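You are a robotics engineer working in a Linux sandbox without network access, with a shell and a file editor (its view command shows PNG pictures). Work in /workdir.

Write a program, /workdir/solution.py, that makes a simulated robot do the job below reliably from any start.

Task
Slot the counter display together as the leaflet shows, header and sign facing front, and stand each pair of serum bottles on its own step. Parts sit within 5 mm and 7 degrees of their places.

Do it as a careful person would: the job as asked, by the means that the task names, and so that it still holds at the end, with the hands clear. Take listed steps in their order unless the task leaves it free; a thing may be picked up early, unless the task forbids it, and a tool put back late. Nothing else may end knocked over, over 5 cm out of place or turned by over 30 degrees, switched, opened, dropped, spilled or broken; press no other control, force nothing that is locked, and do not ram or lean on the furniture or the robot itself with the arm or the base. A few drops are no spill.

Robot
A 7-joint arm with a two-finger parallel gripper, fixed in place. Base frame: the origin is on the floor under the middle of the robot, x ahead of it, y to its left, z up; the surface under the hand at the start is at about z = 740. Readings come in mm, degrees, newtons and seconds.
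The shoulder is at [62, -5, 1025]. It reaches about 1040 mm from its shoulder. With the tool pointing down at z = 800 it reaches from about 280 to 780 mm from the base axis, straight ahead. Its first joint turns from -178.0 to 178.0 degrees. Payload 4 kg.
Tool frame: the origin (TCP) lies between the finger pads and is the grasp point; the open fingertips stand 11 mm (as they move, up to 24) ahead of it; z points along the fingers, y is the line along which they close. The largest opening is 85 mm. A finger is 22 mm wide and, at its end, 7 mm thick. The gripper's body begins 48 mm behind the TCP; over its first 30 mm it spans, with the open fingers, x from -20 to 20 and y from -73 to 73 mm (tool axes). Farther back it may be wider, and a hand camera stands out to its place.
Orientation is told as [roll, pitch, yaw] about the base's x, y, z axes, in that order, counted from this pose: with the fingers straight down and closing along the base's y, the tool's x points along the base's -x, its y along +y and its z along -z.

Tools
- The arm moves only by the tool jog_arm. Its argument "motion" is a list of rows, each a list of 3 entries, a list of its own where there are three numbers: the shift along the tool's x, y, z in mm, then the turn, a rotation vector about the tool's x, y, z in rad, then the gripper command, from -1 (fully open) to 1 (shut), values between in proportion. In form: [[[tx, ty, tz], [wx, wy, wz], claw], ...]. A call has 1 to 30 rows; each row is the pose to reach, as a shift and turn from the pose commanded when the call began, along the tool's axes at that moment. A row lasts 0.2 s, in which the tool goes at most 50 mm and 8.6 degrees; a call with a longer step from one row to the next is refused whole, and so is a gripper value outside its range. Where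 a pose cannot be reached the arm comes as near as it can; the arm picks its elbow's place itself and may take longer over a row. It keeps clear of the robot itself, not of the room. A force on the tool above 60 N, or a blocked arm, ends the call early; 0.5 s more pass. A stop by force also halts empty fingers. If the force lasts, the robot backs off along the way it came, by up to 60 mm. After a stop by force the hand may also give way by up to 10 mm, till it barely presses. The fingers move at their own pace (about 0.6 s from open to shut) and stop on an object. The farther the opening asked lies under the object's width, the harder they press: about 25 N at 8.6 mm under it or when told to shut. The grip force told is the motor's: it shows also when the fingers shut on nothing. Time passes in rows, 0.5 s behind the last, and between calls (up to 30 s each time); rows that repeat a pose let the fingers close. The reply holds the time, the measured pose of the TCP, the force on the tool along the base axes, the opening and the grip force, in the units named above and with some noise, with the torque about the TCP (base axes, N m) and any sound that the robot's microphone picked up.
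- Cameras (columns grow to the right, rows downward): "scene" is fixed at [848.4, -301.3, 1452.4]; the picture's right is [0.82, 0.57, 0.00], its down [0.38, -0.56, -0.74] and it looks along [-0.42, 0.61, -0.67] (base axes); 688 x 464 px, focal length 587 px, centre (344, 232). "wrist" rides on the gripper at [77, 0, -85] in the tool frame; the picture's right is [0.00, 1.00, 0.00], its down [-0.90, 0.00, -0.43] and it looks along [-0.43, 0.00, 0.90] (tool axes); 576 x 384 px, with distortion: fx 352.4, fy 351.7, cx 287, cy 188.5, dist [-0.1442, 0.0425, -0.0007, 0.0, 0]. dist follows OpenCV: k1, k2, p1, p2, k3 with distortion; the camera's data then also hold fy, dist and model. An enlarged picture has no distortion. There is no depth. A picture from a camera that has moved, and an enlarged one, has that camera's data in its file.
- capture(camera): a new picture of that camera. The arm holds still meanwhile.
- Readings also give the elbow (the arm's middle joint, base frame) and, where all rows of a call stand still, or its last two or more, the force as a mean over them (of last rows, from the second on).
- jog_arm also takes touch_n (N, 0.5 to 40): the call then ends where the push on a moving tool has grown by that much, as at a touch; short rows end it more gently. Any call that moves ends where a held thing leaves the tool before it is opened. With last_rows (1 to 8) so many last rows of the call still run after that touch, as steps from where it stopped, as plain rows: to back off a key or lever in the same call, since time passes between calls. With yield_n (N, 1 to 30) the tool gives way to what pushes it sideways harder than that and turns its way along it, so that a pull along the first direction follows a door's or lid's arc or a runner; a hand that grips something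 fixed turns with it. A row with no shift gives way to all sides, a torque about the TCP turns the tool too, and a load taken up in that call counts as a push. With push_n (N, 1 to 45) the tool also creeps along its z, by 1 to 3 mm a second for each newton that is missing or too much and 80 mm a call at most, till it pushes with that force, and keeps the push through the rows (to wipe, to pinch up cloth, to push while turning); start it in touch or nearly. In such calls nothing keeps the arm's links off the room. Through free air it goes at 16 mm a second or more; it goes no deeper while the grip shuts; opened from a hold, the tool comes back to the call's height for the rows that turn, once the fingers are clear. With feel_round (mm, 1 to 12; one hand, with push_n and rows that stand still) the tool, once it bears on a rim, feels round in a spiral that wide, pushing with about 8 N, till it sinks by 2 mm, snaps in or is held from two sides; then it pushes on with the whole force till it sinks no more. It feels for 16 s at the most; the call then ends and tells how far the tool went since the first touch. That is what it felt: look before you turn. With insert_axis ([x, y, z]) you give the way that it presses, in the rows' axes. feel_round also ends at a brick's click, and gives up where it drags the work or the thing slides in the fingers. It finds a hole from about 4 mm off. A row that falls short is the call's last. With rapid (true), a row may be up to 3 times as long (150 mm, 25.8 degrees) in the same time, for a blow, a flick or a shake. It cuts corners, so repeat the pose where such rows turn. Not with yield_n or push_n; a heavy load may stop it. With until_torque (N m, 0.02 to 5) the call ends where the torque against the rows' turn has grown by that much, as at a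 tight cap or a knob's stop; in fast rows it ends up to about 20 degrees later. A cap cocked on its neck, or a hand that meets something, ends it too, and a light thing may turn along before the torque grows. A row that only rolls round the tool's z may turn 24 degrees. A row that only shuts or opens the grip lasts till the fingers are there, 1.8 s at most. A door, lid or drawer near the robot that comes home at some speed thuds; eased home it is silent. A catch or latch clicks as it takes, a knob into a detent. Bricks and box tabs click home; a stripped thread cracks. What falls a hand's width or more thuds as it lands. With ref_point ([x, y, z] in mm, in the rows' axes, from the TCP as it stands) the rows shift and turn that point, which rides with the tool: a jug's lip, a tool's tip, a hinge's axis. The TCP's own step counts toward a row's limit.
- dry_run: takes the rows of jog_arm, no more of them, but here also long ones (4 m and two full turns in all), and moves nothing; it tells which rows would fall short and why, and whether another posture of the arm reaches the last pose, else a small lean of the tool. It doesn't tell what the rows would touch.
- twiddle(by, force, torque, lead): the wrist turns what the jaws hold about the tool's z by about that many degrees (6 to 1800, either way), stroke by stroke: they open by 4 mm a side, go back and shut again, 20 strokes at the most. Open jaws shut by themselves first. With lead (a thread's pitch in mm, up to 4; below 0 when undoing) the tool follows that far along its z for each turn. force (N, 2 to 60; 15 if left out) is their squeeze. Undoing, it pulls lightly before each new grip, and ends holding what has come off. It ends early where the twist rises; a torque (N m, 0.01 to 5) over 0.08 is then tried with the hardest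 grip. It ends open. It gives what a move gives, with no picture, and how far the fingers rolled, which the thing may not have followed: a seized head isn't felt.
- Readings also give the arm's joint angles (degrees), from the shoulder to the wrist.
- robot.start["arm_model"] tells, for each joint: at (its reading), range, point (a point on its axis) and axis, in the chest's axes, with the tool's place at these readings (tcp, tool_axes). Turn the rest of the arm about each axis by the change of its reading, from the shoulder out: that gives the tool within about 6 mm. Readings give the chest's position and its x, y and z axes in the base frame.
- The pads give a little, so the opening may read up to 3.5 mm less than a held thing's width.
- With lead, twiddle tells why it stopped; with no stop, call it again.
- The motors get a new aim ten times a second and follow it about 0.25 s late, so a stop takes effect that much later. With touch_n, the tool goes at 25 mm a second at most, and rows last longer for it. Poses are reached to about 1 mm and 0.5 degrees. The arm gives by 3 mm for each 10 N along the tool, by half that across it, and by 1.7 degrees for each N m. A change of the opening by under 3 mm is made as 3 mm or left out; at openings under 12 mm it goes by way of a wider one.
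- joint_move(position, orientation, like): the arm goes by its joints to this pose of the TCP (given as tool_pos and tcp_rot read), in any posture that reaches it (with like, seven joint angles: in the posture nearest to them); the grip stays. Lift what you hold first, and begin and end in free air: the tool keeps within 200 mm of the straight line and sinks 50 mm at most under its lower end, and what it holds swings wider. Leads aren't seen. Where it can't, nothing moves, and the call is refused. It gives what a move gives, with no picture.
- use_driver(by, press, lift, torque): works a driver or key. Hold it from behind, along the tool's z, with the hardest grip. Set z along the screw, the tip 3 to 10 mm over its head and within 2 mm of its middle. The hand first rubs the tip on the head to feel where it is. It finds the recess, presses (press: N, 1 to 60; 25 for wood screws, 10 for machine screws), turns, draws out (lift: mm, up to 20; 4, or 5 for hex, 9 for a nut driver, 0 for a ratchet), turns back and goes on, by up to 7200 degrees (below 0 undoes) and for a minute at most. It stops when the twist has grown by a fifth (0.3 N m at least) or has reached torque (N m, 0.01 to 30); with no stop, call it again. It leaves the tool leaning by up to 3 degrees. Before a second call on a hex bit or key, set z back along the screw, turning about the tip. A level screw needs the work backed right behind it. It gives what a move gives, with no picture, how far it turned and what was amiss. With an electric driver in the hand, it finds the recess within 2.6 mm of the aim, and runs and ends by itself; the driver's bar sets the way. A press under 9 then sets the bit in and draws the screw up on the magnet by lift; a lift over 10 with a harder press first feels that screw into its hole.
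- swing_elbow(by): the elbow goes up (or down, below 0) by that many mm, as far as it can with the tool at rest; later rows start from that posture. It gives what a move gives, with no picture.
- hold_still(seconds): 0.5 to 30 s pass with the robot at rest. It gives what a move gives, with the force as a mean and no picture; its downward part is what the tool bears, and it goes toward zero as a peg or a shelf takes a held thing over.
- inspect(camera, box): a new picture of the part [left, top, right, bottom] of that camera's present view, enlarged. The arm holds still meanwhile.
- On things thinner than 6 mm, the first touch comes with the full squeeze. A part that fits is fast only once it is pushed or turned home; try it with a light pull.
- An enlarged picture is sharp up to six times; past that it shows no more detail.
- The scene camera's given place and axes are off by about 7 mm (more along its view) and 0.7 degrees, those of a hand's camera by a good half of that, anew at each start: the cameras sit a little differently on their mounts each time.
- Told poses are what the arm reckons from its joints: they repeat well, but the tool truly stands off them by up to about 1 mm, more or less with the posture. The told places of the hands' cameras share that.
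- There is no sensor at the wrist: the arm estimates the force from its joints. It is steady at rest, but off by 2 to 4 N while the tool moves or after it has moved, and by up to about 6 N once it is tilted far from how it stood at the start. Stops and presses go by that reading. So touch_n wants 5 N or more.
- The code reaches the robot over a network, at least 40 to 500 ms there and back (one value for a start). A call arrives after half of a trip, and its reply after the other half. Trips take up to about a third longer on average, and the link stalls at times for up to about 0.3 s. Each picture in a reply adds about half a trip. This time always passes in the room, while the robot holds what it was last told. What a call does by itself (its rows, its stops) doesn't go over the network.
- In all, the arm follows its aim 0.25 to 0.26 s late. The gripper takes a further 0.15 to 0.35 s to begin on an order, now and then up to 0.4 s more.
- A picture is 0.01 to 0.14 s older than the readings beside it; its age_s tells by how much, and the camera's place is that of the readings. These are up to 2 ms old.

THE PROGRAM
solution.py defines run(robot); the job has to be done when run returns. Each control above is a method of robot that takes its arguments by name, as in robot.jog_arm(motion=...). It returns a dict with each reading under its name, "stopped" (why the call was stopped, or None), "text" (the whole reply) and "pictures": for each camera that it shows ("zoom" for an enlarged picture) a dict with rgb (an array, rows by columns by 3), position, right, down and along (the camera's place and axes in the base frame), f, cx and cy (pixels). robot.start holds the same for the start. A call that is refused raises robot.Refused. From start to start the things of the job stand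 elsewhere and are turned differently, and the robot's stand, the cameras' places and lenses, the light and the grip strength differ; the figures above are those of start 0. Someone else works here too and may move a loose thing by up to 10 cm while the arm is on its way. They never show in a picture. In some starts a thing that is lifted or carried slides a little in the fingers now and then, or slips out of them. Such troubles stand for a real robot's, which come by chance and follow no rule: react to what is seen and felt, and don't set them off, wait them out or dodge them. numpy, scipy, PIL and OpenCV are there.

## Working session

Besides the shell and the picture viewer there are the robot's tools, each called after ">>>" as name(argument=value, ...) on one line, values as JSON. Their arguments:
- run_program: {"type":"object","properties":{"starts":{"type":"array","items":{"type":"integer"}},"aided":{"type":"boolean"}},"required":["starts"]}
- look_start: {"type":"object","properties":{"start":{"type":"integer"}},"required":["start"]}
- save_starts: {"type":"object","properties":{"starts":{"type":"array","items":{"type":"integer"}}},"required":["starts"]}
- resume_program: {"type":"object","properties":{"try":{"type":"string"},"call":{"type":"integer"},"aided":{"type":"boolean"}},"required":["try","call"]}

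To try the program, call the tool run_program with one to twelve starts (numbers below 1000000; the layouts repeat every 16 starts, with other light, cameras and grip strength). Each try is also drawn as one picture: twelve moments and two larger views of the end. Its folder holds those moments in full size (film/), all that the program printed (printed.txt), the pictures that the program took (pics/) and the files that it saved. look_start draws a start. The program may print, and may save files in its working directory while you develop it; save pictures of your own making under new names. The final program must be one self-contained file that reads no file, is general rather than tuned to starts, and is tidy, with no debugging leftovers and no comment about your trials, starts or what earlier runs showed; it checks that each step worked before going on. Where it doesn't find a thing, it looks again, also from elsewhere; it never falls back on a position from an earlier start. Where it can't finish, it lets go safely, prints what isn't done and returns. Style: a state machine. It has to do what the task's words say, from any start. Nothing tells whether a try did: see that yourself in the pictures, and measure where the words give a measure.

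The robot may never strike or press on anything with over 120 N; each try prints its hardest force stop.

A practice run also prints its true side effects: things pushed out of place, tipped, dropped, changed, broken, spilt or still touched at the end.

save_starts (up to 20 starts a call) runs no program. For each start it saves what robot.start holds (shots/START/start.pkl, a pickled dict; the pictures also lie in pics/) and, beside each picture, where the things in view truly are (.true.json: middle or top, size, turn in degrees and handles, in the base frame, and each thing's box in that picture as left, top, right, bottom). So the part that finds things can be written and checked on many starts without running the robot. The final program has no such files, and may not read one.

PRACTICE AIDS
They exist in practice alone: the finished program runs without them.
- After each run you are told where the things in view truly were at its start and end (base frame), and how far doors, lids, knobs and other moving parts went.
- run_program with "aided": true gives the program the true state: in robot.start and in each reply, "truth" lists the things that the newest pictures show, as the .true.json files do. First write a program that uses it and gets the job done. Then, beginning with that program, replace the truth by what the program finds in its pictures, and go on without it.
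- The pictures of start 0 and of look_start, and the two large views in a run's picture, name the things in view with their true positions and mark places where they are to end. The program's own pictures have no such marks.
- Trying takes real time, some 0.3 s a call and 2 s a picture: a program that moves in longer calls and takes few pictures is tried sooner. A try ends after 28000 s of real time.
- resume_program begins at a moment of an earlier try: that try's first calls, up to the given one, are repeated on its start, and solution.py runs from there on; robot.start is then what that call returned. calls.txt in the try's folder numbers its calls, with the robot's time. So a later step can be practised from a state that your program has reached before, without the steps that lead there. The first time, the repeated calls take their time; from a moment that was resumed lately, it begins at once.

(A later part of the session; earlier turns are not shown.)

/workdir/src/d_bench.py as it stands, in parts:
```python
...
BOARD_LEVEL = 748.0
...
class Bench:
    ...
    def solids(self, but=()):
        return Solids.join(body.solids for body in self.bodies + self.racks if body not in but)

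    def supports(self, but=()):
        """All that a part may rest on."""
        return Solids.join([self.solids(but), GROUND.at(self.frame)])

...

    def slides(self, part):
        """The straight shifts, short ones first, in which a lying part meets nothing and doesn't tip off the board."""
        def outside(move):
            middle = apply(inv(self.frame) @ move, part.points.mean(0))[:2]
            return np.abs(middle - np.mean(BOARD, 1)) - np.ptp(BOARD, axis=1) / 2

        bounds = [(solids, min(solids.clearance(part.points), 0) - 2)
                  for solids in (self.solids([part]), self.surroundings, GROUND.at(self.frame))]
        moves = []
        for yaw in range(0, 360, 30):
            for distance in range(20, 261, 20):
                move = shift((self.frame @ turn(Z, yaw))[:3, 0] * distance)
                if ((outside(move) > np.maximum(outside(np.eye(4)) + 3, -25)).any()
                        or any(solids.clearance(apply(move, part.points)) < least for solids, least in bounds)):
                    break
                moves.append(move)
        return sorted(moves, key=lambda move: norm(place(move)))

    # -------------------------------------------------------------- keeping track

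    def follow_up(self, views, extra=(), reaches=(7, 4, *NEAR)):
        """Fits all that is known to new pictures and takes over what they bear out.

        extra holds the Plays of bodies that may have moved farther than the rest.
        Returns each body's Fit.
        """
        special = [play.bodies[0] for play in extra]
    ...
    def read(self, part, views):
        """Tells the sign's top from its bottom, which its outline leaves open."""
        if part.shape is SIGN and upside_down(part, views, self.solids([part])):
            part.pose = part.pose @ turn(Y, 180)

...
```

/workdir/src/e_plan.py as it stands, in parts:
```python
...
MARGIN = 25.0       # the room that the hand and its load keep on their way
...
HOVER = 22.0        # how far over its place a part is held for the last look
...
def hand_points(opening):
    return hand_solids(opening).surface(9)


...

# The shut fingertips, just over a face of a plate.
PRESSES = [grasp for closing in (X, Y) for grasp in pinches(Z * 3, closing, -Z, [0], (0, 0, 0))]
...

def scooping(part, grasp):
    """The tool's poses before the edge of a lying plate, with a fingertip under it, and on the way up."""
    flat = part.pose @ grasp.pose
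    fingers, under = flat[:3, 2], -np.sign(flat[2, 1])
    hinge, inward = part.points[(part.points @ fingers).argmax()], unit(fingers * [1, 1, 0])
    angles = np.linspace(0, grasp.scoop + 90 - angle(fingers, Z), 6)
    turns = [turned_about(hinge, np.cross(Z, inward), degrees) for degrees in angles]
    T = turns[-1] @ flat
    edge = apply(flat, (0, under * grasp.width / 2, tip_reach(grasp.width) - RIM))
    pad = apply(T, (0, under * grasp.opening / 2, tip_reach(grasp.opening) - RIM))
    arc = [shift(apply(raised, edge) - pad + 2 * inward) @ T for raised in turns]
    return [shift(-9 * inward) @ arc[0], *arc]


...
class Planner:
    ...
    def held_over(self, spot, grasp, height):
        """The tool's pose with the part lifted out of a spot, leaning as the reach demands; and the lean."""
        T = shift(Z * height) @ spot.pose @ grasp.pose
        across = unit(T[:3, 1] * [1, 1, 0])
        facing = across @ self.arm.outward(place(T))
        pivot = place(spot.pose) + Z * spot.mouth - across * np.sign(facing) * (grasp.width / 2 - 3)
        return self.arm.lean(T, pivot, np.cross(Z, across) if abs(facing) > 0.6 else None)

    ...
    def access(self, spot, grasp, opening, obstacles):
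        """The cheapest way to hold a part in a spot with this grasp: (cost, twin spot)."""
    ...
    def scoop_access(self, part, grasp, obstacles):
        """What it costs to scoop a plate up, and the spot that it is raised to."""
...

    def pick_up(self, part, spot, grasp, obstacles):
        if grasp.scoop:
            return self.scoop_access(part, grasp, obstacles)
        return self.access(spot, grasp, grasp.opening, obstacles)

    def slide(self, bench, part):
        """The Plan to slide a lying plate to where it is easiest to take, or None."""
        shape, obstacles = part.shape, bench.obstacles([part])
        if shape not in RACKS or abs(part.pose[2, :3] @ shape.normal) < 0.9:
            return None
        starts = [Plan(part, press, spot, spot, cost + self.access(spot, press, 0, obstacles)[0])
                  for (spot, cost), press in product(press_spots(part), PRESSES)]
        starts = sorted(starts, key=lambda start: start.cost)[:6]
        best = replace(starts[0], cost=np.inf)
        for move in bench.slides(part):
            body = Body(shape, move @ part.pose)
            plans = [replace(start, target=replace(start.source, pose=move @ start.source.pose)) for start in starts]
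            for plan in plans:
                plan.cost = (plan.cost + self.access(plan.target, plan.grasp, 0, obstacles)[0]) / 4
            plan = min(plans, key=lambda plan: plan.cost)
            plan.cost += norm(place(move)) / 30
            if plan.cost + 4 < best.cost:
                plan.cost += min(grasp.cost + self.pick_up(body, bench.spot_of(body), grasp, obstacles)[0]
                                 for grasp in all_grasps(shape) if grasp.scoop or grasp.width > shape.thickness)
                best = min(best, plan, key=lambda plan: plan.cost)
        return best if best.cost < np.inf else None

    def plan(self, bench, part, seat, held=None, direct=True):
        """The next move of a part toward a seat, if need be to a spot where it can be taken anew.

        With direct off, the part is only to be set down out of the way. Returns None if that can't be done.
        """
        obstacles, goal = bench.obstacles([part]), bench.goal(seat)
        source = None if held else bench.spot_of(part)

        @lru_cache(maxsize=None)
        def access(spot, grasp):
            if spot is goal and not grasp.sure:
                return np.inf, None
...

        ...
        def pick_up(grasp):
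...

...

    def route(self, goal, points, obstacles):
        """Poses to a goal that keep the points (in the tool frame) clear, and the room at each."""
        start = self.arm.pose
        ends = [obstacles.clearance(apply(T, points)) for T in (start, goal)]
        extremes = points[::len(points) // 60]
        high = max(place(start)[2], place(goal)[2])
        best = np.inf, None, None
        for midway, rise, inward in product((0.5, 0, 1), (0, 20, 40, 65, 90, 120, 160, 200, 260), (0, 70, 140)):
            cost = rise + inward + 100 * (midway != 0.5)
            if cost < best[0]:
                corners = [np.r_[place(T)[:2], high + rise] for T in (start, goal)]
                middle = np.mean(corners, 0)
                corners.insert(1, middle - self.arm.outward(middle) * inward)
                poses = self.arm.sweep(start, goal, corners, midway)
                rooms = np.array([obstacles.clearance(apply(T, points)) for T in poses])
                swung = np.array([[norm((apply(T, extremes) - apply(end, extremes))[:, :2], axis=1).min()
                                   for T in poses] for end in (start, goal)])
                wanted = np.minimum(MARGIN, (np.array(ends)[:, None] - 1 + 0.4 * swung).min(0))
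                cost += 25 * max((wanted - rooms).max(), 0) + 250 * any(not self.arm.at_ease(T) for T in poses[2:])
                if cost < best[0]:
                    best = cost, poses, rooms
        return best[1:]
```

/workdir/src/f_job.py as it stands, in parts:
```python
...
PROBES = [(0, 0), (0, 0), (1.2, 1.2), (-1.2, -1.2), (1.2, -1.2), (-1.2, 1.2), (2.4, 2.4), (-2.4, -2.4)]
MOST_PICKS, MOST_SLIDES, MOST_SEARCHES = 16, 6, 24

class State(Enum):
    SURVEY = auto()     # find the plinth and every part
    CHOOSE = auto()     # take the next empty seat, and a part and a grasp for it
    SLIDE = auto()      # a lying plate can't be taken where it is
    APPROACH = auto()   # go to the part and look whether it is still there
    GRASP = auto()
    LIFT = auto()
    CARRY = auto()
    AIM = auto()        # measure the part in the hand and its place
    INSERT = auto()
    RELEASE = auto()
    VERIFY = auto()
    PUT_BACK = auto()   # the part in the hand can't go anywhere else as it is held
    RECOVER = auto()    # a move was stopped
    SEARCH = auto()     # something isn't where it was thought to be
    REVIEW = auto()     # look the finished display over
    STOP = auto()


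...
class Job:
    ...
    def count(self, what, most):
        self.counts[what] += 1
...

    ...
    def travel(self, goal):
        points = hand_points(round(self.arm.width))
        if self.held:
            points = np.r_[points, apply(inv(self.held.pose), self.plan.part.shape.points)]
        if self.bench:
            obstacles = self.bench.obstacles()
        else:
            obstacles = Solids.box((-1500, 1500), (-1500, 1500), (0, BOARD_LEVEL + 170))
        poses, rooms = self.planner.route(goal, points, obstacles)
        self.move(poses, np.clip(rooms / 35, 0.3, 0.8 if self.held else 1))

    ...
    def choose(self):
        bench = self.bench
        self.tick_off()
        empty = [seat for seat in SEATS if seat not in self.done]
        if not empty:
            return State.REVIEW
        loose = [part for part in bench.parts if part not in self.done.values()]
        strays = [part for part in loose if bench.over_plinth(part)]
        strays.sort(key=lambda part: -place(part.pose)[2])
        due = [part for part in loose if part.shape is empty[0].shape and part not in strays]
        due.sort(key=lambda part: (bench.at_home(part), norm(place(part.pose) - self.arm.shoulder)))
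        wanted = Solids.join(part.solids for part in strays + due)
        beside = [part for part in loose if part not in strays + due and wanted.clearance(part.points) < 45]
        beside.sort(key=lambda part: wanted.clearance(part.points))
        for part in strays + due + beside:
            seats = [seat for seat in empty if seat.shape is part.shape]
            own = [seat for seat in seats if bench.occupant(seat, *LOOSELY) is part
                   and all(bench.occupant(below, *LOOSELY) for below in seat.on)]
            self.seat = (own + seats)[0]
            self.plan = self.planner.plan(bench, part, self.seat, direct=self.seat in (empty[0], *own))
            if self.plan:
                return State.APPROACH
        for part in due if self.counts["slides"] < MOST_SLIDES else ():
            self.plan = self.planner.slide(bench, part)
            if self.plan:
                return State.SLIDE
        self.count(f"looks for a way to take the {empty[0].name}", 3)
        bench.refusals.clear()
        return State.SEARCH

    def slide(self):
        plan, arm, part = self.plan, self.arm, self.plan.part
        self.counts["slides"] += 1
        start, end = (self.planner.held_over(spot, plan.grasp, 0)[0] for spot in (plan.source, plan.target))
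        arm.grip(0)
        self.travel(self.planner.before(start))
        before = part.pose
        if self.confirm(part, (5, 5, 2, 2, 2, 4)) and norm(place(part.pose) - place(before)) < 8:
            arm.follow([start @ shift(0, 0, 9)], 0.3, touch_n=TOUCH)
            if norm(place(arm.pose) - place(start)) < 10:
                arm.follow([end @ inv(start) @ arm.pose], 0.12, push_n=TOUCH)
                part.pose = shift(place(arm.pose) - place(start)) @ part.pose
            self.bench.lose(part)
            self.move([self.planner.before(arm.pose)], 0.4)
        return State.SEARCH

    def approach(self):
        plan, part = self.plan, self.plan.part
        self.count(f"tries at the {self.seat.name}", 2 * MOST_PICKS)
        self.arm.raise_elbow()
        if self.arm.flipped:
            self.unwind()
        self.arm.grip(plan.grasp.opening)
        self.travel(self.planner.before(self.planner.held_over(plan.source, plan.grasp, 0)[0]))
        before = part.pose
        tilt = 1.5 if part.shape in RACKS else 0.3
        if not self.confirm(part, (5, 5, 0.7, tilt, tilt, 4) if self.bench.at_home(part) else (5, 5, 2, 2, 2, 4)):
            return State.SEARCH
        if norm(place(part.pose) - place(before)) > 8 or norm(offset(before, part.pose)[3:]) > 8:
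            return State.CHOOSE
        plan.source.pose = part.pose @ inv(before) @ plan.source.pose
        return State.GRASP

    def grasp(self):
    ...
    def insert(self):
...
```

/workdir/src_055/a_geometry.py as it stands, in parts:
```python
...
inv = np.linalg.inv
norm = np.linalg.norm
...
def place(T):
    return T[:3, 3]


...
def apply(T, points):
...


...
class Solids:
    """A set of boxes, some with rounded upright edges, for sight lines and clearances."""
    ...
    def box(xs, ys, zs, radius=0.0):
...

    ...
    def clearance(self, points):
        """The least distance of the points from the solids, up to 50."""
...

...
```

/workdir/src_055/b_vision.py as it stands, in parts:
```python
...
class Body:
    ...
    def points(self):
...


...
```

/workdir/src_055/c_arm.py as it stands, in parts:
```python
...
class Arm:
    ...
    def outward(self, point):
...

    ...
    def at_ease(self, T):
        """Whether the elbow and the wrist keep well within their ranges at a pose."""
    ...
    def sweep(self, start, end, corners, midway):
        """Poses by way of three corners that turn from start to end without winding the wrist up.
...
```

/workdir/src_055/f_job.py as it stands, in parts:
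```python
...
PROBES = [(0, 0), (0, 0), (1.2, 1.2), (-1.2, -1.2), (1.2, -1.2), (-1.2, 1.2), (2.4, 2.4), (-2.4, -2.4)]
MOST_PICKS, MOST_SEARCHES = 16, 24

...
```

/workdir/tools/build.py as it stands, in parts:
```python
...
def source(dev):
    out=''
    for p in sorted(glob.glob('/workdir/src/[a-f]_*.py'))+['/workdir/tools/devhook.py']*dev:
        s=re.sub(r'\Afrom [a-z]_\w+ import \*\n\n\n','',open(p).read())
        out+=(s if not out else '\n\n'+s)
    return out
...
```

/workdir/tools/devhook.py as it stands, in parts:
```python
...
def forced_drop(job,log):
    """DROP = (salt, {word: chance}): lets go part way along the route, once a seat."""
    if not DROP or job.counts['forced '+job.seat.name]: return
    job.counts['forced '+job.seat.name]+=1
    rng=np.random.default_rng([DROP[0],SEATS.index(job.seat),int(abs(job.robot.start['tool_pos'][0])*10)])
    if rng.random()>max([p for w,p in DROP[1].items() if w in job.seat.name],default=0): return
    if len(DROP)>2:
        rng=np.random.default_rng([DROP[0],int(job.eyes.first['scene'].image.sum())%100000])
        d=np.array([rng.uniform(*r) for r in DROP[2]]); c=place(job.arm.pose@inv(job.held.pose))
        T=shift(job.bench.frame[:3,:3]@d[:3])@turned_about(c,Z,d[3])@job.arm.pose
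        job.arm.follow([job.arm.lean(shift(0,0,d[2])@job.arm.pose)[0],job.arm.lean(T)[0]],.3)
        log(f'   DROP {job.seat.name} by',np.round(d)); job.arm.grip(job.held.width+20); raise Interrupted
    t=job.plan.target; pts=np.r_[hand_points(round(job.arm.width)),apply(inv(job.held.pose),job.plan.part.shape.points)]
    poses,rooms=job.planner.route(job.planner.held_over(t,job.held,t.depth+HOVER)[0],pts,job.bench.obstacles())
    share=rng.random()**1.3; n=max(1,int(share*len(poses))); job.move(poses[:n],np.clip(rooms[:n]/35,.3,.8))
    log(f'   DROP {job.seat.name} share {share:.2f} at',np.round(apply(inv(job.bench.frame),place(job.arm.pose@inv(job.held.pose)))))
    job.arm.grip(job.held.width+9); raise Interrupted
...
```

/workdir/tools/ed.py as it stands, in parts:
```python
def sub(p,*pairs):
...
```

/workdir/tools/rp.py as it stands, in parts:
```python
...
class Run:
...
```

View /workdir/runs/067_start909/film.png

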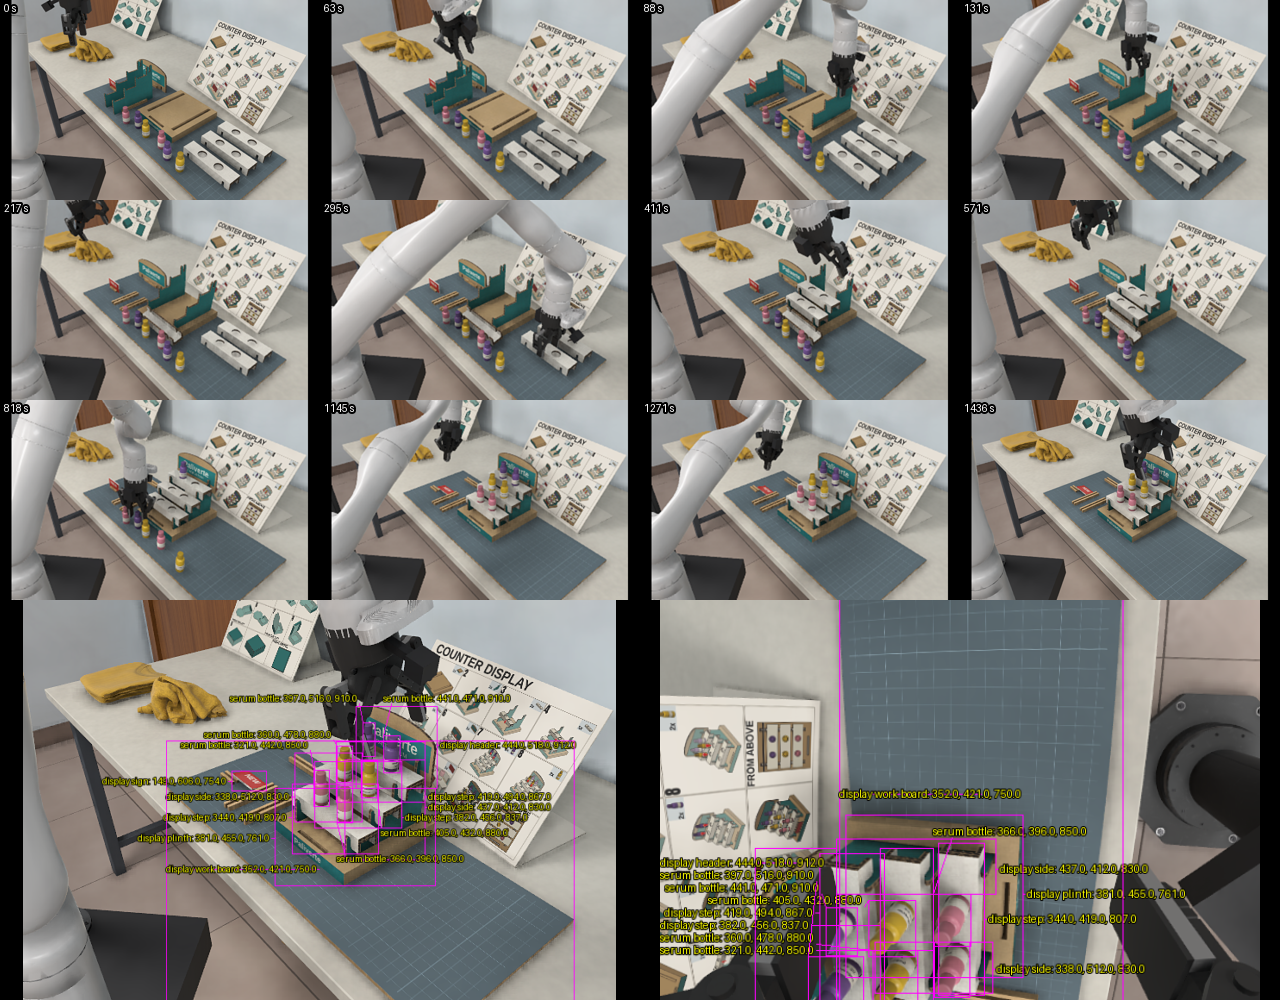

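```bash
cd /workdir && export PYTHONPATH=tools:$PYTHONPATH && cp -r src src_067_slide && python - <<'E'
import re
from ed import sub
def cut(file,a,b):
    s=open(file).read(); i=s.index(a); j=s.index(b,i); open(file,'w').write(s[:i]+s[j:])
cut('src/f_job.py','    def slide(self):','    def approach(self):')
cut('src/f_job.py','        for part in due if self.counts["slides"]','        self.count(f"looks for a way')
cut('src/f_job.py','    SLIDE = auto()','    APPROACH = auto()')
cut('src/e_plan.py','# The shut fingertips, just over','def scooping(')
cut('src/e_plan.py','    def slide(self, bench, part):','    def plan(self, bench')
cut('src/e_plan.py','    def pick_up(self, part, spot','    def plan(self, bench')
cut('src/d_bench.py','    def slides(self, part):','    # -------------------------------------------------------------- keeping track')
s=open('src/f_job.py').read().replace('MOST_PICKS, MOST_SLIDES, MOST_SEARCHES = 16, 6, 24','MOST_PICKS, MOST_SEARCHES = 16, 24'); open('src/f_job.py','w').write(s)
s=open('tools/devhook.py').read(); s=re.sub(r" +if name=='choose' and nxt is State.SLIDE.*\n","",s); open('tools/devhook.py','w').write(s)
E
diff src_055/e_plan.py src/e_plan.py; diff src_055/f_job.py src/f_job.py; diff src_055/d_bench.py src/d_bench.py; grep -n "def clearance" -A14 src/a_geometry.py
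```

```text
11a12
> COCKING = 7.0       # the cost of taking a step with a leaning hand, which holds it by its edges only
51a53,59
> def web_pinches():
>     """Grasps of a step with a fingertip's corner in each recess; their slant reaches farther than any other."""
>     return [replace(grasp, sure=False) for tilt in (*range(-55, -24, 5), *range(25, 56, 5))
>             for grasp in pinches(Z * (RECESS_FLOOR + 1 + 11 * abs(np.sin(np.radians(tilt)))), X, -Z, [tilt],
>                                  (36, 56, 54), 10, skims=True)]
> 
> 
108,109c116,117
<     return usual_grasps(shape) + [grasp for grasp in grasps
<                                   if hands[grasp.opening].at(grasp.pose).clearance(shape.points) > 1.5]
---
>     grasps = [grasp for grasp in grasps if hands[grasp.opening].at(grasp.pose).clearance(shape.points) > 1.5]
>     return usual_grasps(shape) + grasps + (web_pinches() if shape is STEP else [])
182a191
>                 cocked = spot.shape is STEP and not spot.name and lean > 3
185c194,195
<                                     + abs(self.arm.roll(T)) / 100 + 1.5 * self.failures(T) ** 2, way))
---
>                                     + abs(self.arm.roll(T)) / 100 + 1.5 * self.failures(T) ** 2
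>                                     + COCKING * cocked, way))
222c232
<             return self.scoop_access(part, grasp, obstacles) if grasp.scoop else access(source, grasp)
---
>             return self.pick_up(part, source, grasp, obstacles)
207c207
<         return Spot(shape, pose, 3, bottom, 22 if shape is STEP and pose[2, 2] > 0.97 else 3)
---
>         return Spot(shape, pose, 3, bottom, 15 if shape is STEP and pose[2, 2] > 0.97 else 3)
131:    def clearance(self, points):
132-        """The least distance of the points from the solids, up to 50."""
133-        groups = np.resize(points, (len(points) // 20 + 1, 20, 3))
134-        rough = self.distances(groups[:, 10])
135-        close = rough - norm(groups - groups[:, 10:11], axis=-1).max(1) <= rough.min(initial=50.0)
136-        return self.only(close.any(1)).distances(groups[close.any(0)].reshape(-1, 3)).min(initial=50.0)
137-
138-    def hide(self, eye, points, grow=0.0):
139-        """Which of the points lie behind a solid, seen from the eye."""
140-        halves = (self.halves + grow - 0.3 * self.radii[:, None] * [1, 1, 0])[:, None]
141-        start = self.local(np.array([eye]))
142-        ray = self.local(points) - start
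143-        ray[np.abs(ray) < 1e-9] = 1e-9
144-        a, b = (-halves - start) / ray, (halves - start) / ray
145-        enter, leave = np.minimum(a, b).max(-1), np.maximum(a, b).min(-1)
```

```bash
cd /workdir && export PYTHONPATH=tools:$PYTHONPATH && python - <<'E'
from ed import sub
sub('src/e_plan.py',"            return self.pick_up(part, source, grasp, obstacles)","            return self.scoop_access(part, grasp, obstacles) if grasp.scoop else access(source, grasp)")
s=open('src/e_plan.py').read(); i=s.index('    def route(self')
s=s[:i]+'''    def route(self, goal, points, things, surroundings=Solids()):
        """Poses to a goal that keep the points (in the tool frame) clear, and the room at each."""
        def rooms_at(poses):
            return np.array([[solids.clearance(apply(T, points)) for T in poses] for solids in (things, surroundings)])

        start = self.arm.pose
        ends = rooms_at((start, goal))
        extremes = points[::len(points) // 60]
        high = max(place(start)[2], place(goal)[2])
        best = np.inf, None, None
        for midway, rise, inward in product((0.5, 0, 1), (0, 20, 40, 65, 90, 120, 160, 200, 260), (0, 70, 140)):
            cost = rise + inward + 100 * (midway != 0.5)
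            if cost < best[0]:
                corners = [np.r_[place(T)[:2], high + rise] for T in (start, goal)]
                middle = np.mean(corners, 0)
                corners.insert(1, middle - self.arm.outward(middle) * inward)
                poses = self.arm.sweep(start, goal, corners, midway)
                rooms = rooms_at(poses)
                swung = np.array([[norm((apply(T, extremes) - apply(end, extremes))[:, :2], axis=1).min()
                                   for T in poses] for end in (start, goal)])
                lacking = np.minimum(MARGIN, (ends[..., None] - 1 + 0.4 * swung).min(1)) - rooms
                touches = ((rooms[0] < 2) & (lacking[0] > 3)).any()
                awkward = not all(self.arm.at_ease(T) for T in poses[2:])
                cost += 25 * lacking.max(1).clip(0).sum() + 2000 * touches + 250 * awkward
                if cost < best[0]:
                    best = cost, poses, rooms.min(0)
        return best[1:]
'''
open('src/e_plan.py','w').write(s)
sub('src/f_job.py','''            obstacles = self.bench.obstacles()
        else:
            obstacles = Solids.box((-1500, 1500), (-1500, 1500), (0, BOARD_LEVEL + 170))
        poses, rooms = self.planner.route(goal, points, obstacles)
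''','''            obstacles = self.bench.supports(), self.bench.surroundings
        else:
            obstacles = [Solids.box((-1500, 1500), (-1500, 1500), (0, BOARD_LEVEL + 170))]
        poses, rooms = self.planner.route(goal, points, *obstacles)
''')
s=open('tools/devhook.py').read().replace("pts,job.bench.obstacles())","pts,job.bench.supports(),job.bench.surroundings)"); open('tools/devhook.py','w').write(s)
E
cat > /tmp/rt.py <<'E'
from rp import *
r=Run('066_start918')
job=r.job(241,'carry'); job.arm.reading=r.rec[241][2]
t=job.plan.target; part=job.plan.part
pts=np.r_[hand_points(round(job.arm.width)),apply(inv(job.held.pose),part.shape.points)]
b=job.bench
t0=time.time(); poses,rooms=job.planner.route(job.planner.held_over(t,job.held,t.depth+HOVER)[0],pts,b.supports(),b.surroundings); print(time.time()-t0)
for T,room in list(zip(poses,rooms))[::3]:
    print(np.round(place(T)),round(b.supports().clearance(apply(T,pts)),1),round(b.surroundings.clearance(apply(T,pts)),1),job.arm.at_ease(T))
print(Solids().clearance(pts))
E
python /tmp/rt.py
```

```text
1.623189926147461
[293. 787. 874.] 38.3 -59.2 True
[293. 787. 919.] 50.0 -36.3 True
[293. 787. 963.] 50.0 -13.4 True
[ 293.  787. 1008.] 50.0 9.7 True
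[ 293.  787. 1052.] 50.0 32.8 True
[ 309.  749. 1056.] 50.0 50.0 True
[ 327.  708. 1056.] 50.0 50.0 True
[ 344.  667. 1056.] 50.0 50.0 True
[ 361.  626. 1056.] 43.0 50.0 True
[ 379.  585. 1056.] 46.3 50.0 True
[ 396.  543. 1056.] 50.0 50.0 True
[ 414.  502. 1056.] 50.0 50.0 True
[ 431.  461. 1056.] 50.0 50.0 True
[ 449.  420. 1056.] 50.0 50.0 True
[ 466.  379. 1056.] 48.0 50.0 True
[ 484.  338. 1056.] 47.8 50.0 True
[ 501.  297. 1056.] 50.0 50.0 True
[ 519.  256. 1056.] 50.0 50.0 True
[ 524.  243. 1025.] 50.0 50.0 True
[524. 243. 981.] 49.8 50.0 True
50.0
```

```bash
cd /workdir && export PYTHONPATH=tools:$PYTHONPATH && UNTIL="purple bottle" python tools/build.py dev 066_start918:241:carry && sed -n 240,243p runs/066_start918/calls.txt
```

```text
240 510.5 s jog_arm
241 511.9 s jog_arm
242 518.6 s jog_arm
243 525.1 s jog_arm
```

>>> resume_program(try="066_start918", call=241, aided=true)

```text
start 918: the program ran to its end; ended at 645 s after 57 calls; force stops 0; side effects: none; picture: runs/068_start918/film.png
truly, at the start (base frame, mm): display side middle [313.0, 468.0, 824.0], turned -45.0 degrees; display side middle [270.0, 511.0, 824.0], turned -45.0 degrees; display step middle [712.0, 288.0, 763.0], turned -45.0 degrees; serum bottle middle [429.0, 239.0, 782.0], turned -20.0 degrees; serum bottle middle [305.0, 362.0, 782.0], turned -95.0 degrees; display step middle [655.0, 231.0, 763.0], turned -45.0 degrees; serum bottle middle [499.0, 141.0, 782.0], turned 105.0 degrees; serum bottle middle [387.0, 280.0, 782.0], turned -45.0 degrees; display step middle [599.0, 175.0, 763.0], turned -45.0 degrees; serum bottle middle [346.0, 321.0, 782.0], turned -70.0 degrees; serum bottle middle [470.0, 198.0, 782.0], turned 5.0 degrees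; display header middle [362.0, 645.0, 800.0], turned -45.0 degrees; display sign middle [206.0, 581.0, 769.0], turned -45.0 degrees; display work board middle [458.0, 387.0, 750.0], turned -45.0 degrees; display plinth middle [486.0, 416.0, 761.0], turned -45.0 degrees
truly, at the end (base frame, mm): display side middle [543.0, 375.0, 830.0], turned -45.0 degrees; display side middle [444.0, 474.0, 830.0], turned -45.0 degrees; display step middle [525.0, 456.0, 867.0], turned -45.0 degrees; serum bottle middle [428.0, 240.0, 782.0], turned -20.0 degrees; serum bottle middle [305.0, 363.0, 782.0], turned -95.0 degrees; display step middle [488.0, 419.0, 837.0], turned -45.0 degrees; serum bottle middle [499.0, 142.0, 782.0], turned 105.0 degrees; serum bottle middle [387.0, 281.0, 782.0], turned -45.0 degrees; display step middle [450.0, 381.0, 807.0], turned -45.0 degrees; serum bottle middle [346.0, 322.0, 782.0], turned -70.0 degrees; serum bottle middle [469.0, 199.0, 782.0], turned 5.0 degrees; display header middle [550.0, 481.0, 912.0], turned -45.0 degrees; display sign middle [206.0, 582.0, 769.0], turned -45.0 degrees; display plinth middle [486.0, 417.0, 761.0], turned -45.0 degrees; display work board middle [457.0, 388.0, 750.0], turned -45.0 degrees; display leaflet middle [725.0, 569.0, 873.0], turned -40.0 degrees
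Not done: left purple bottle, right purple bottle, left yellow bottle, right yellow bottle, left pink bottle, right pink bottle, sign
```

```bash
cd /workdir && export PYTHONPATH=tools:$PYTHONPATH && python tools/build.py dev && awk 'length>120{print FILENAME": "FNR}' src/*.py; cat tools/lg.py; cat tools/endcheck.py
```

```text
"""lg.py RUNPREFIX: only the unusual lines of each log, and the end state against the truth."""
import sys,glob,re,pickle,numpy as np
NORMAL={'survey>choose','choose>approach','approach>grasp','grasp>carry','grasp>lift','aim>insert','insert>release','verify>choose','choose>review','review>stop'}
for d in sorted(glob.glob(f'/workdir/runs/{sys.argv[1]}*'),key=lambda d:int(d.split('start')[1])):
    L=open(d+'/log.txt').read().split('\n'); print('==',d.split('/')[-1],'layout',int(d.split('start')[1])%16,L[-2].split()[1] if len(L)>1 and len(L[-2].split())>1 else '',open(d+'/printed.txt').read().strip()[:200])
    seat=''; n=0
    for l in L:
        w=l.split()
        if not w: continue
        m=re.search(r'choose>approach (.*?) cost',l)
        if m: seat=m.group(1)
        odd=len(w)<3 or w[2] not in NORMAL or "missing ['" in l or "to ''" in l
        m=re.search(r'slip\(([^)]*)\)',l)
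        if m and max(map(abs,map(float,m.group(1).split())))>3.5: odd=True
        m=re.search(r'misfit\(([^)]*)\) ([\d.]+)',l)
        if m and (np.linalg.norm(list(map(float,m.group(1).split())))>3 or float(m.group(2))>3): odd=True
        m=re.search(r'fit (\d+)/([\d.]+)',l)
        if m and float(m.group(2))<(.4 if 'bottle' in seat else .55): odd=True
        if odd:
            n+=1
            if n<=int(sys.argv[2] if len(sys.argv)>2 else 14): print('  ',seat[:12].ljust(12),l[:175])
    try:
        rec=pickle.load(open(d+'/calls.pkl','rb')); T=[c[2]['truth'] for c in rec if c[2] and c[2].get('truth') and any('plinth' in t['name'] for t in c[2]['truth'])][-1]
        pl=[t for t in T if 'plinth' in t['name']][0]; yk=[k for k in pl if k.startswith(('turn','yaw'))][0]; a=np.radians(pl[yk]); R=np.array([[np.cos(a),np.sin(a),0],[-np.sin(a),np.cos(a),0],[0,0,1]])
        W=[('side',x,9.3,69) for x in(70,-70)]+[('step',0,-52.3+53*k,46+30*k) for k in range(3)]+[('header',0,88.5,151),('sign',0,-97.7,20)]+[('bottle',x,-52.3+53*k,89+30*k) for k in range(3) for x in(32,-32)]
        E=[]
        for nm,*p in W:
            c=[(np.linalg.norm(R@(np.array(t['centre'])-pl['centre'])-p),t) for t in T if nm in t['name']]
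            e,t=min(c,key=lambda c:c[0],default=(99,dict(tilt=0,**{yk:pl[yk]}))); y=0 if nm=='bottle' else abs((t[yk]-pl[yk]+180)%360-180); y=min(y,180-y) if nm=='step' else y
            E.append((nm,e,max(t['tilt'],y)))
        print('   END worst mm %s %.1f, deg %s %.0f'%(*max(E,key=lambda e:e[1])[:2],*max(E,key=lambda e:e[2])[::2]))
    except Exception as e: print('   END ?',repr(e))
"""endcheck.py < lines 'start: side side step b b step b b step b b header sign plinth', each x,y,z[,yaw]"""
import sys,numpy as np
K='side side step bottle bottle step bottle bottle step bottle bottle header sign'.split()
W=[('side',x,9.3,69) for x in(70,-70)]+[('step',0,-52.3+53*k,46+30*k) for k in range(3)]+[('header',0,88.5,151),('sign',0,-97.7,20)]+[('bottle',x,-52.3+53*k,89+30*k) for k in range(3) for x in(32,-32)]
for l in sys.stdin:
    if ':' not in l: continue
    n,r=l.split(':'); T=[np.array((list(map(float,w.split(',')))+[-45])[:4]) for w in r.split()]; pl=T.pop(); assert len(T)==13
    a=np.radians(pl[3]); R=np.array([[np.cos(a),np.sin(a),0],[-np.sin(a),np.cos(a),0],[0,0,1]]); E=[]
    for nm,*p in W:
        e,t=min(((np.linalg.norm(R@(t[:3]-pl[:3])-p),t) for k,t in zip(K,T) if k==nm),key=lambda c:c[0])
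        y=0 if nm=='bottle' else abs((t[3]-pl[3]+180)%360-180); E.append((nm,e,min(y,180-y) if nm=='step' else y))
    pairs=T[3][2]==T[4][2] and T[6][2]==T[7][2] and T[9][2]==T[10][2]
    print(n,'worst %s %.1f mm, %.0f deg'%(*max(E,key=lambda e:e[1])[:2],max(e[2] for e in E)),'pairs together' if pairs else 'PAIRS SPLIT')
```

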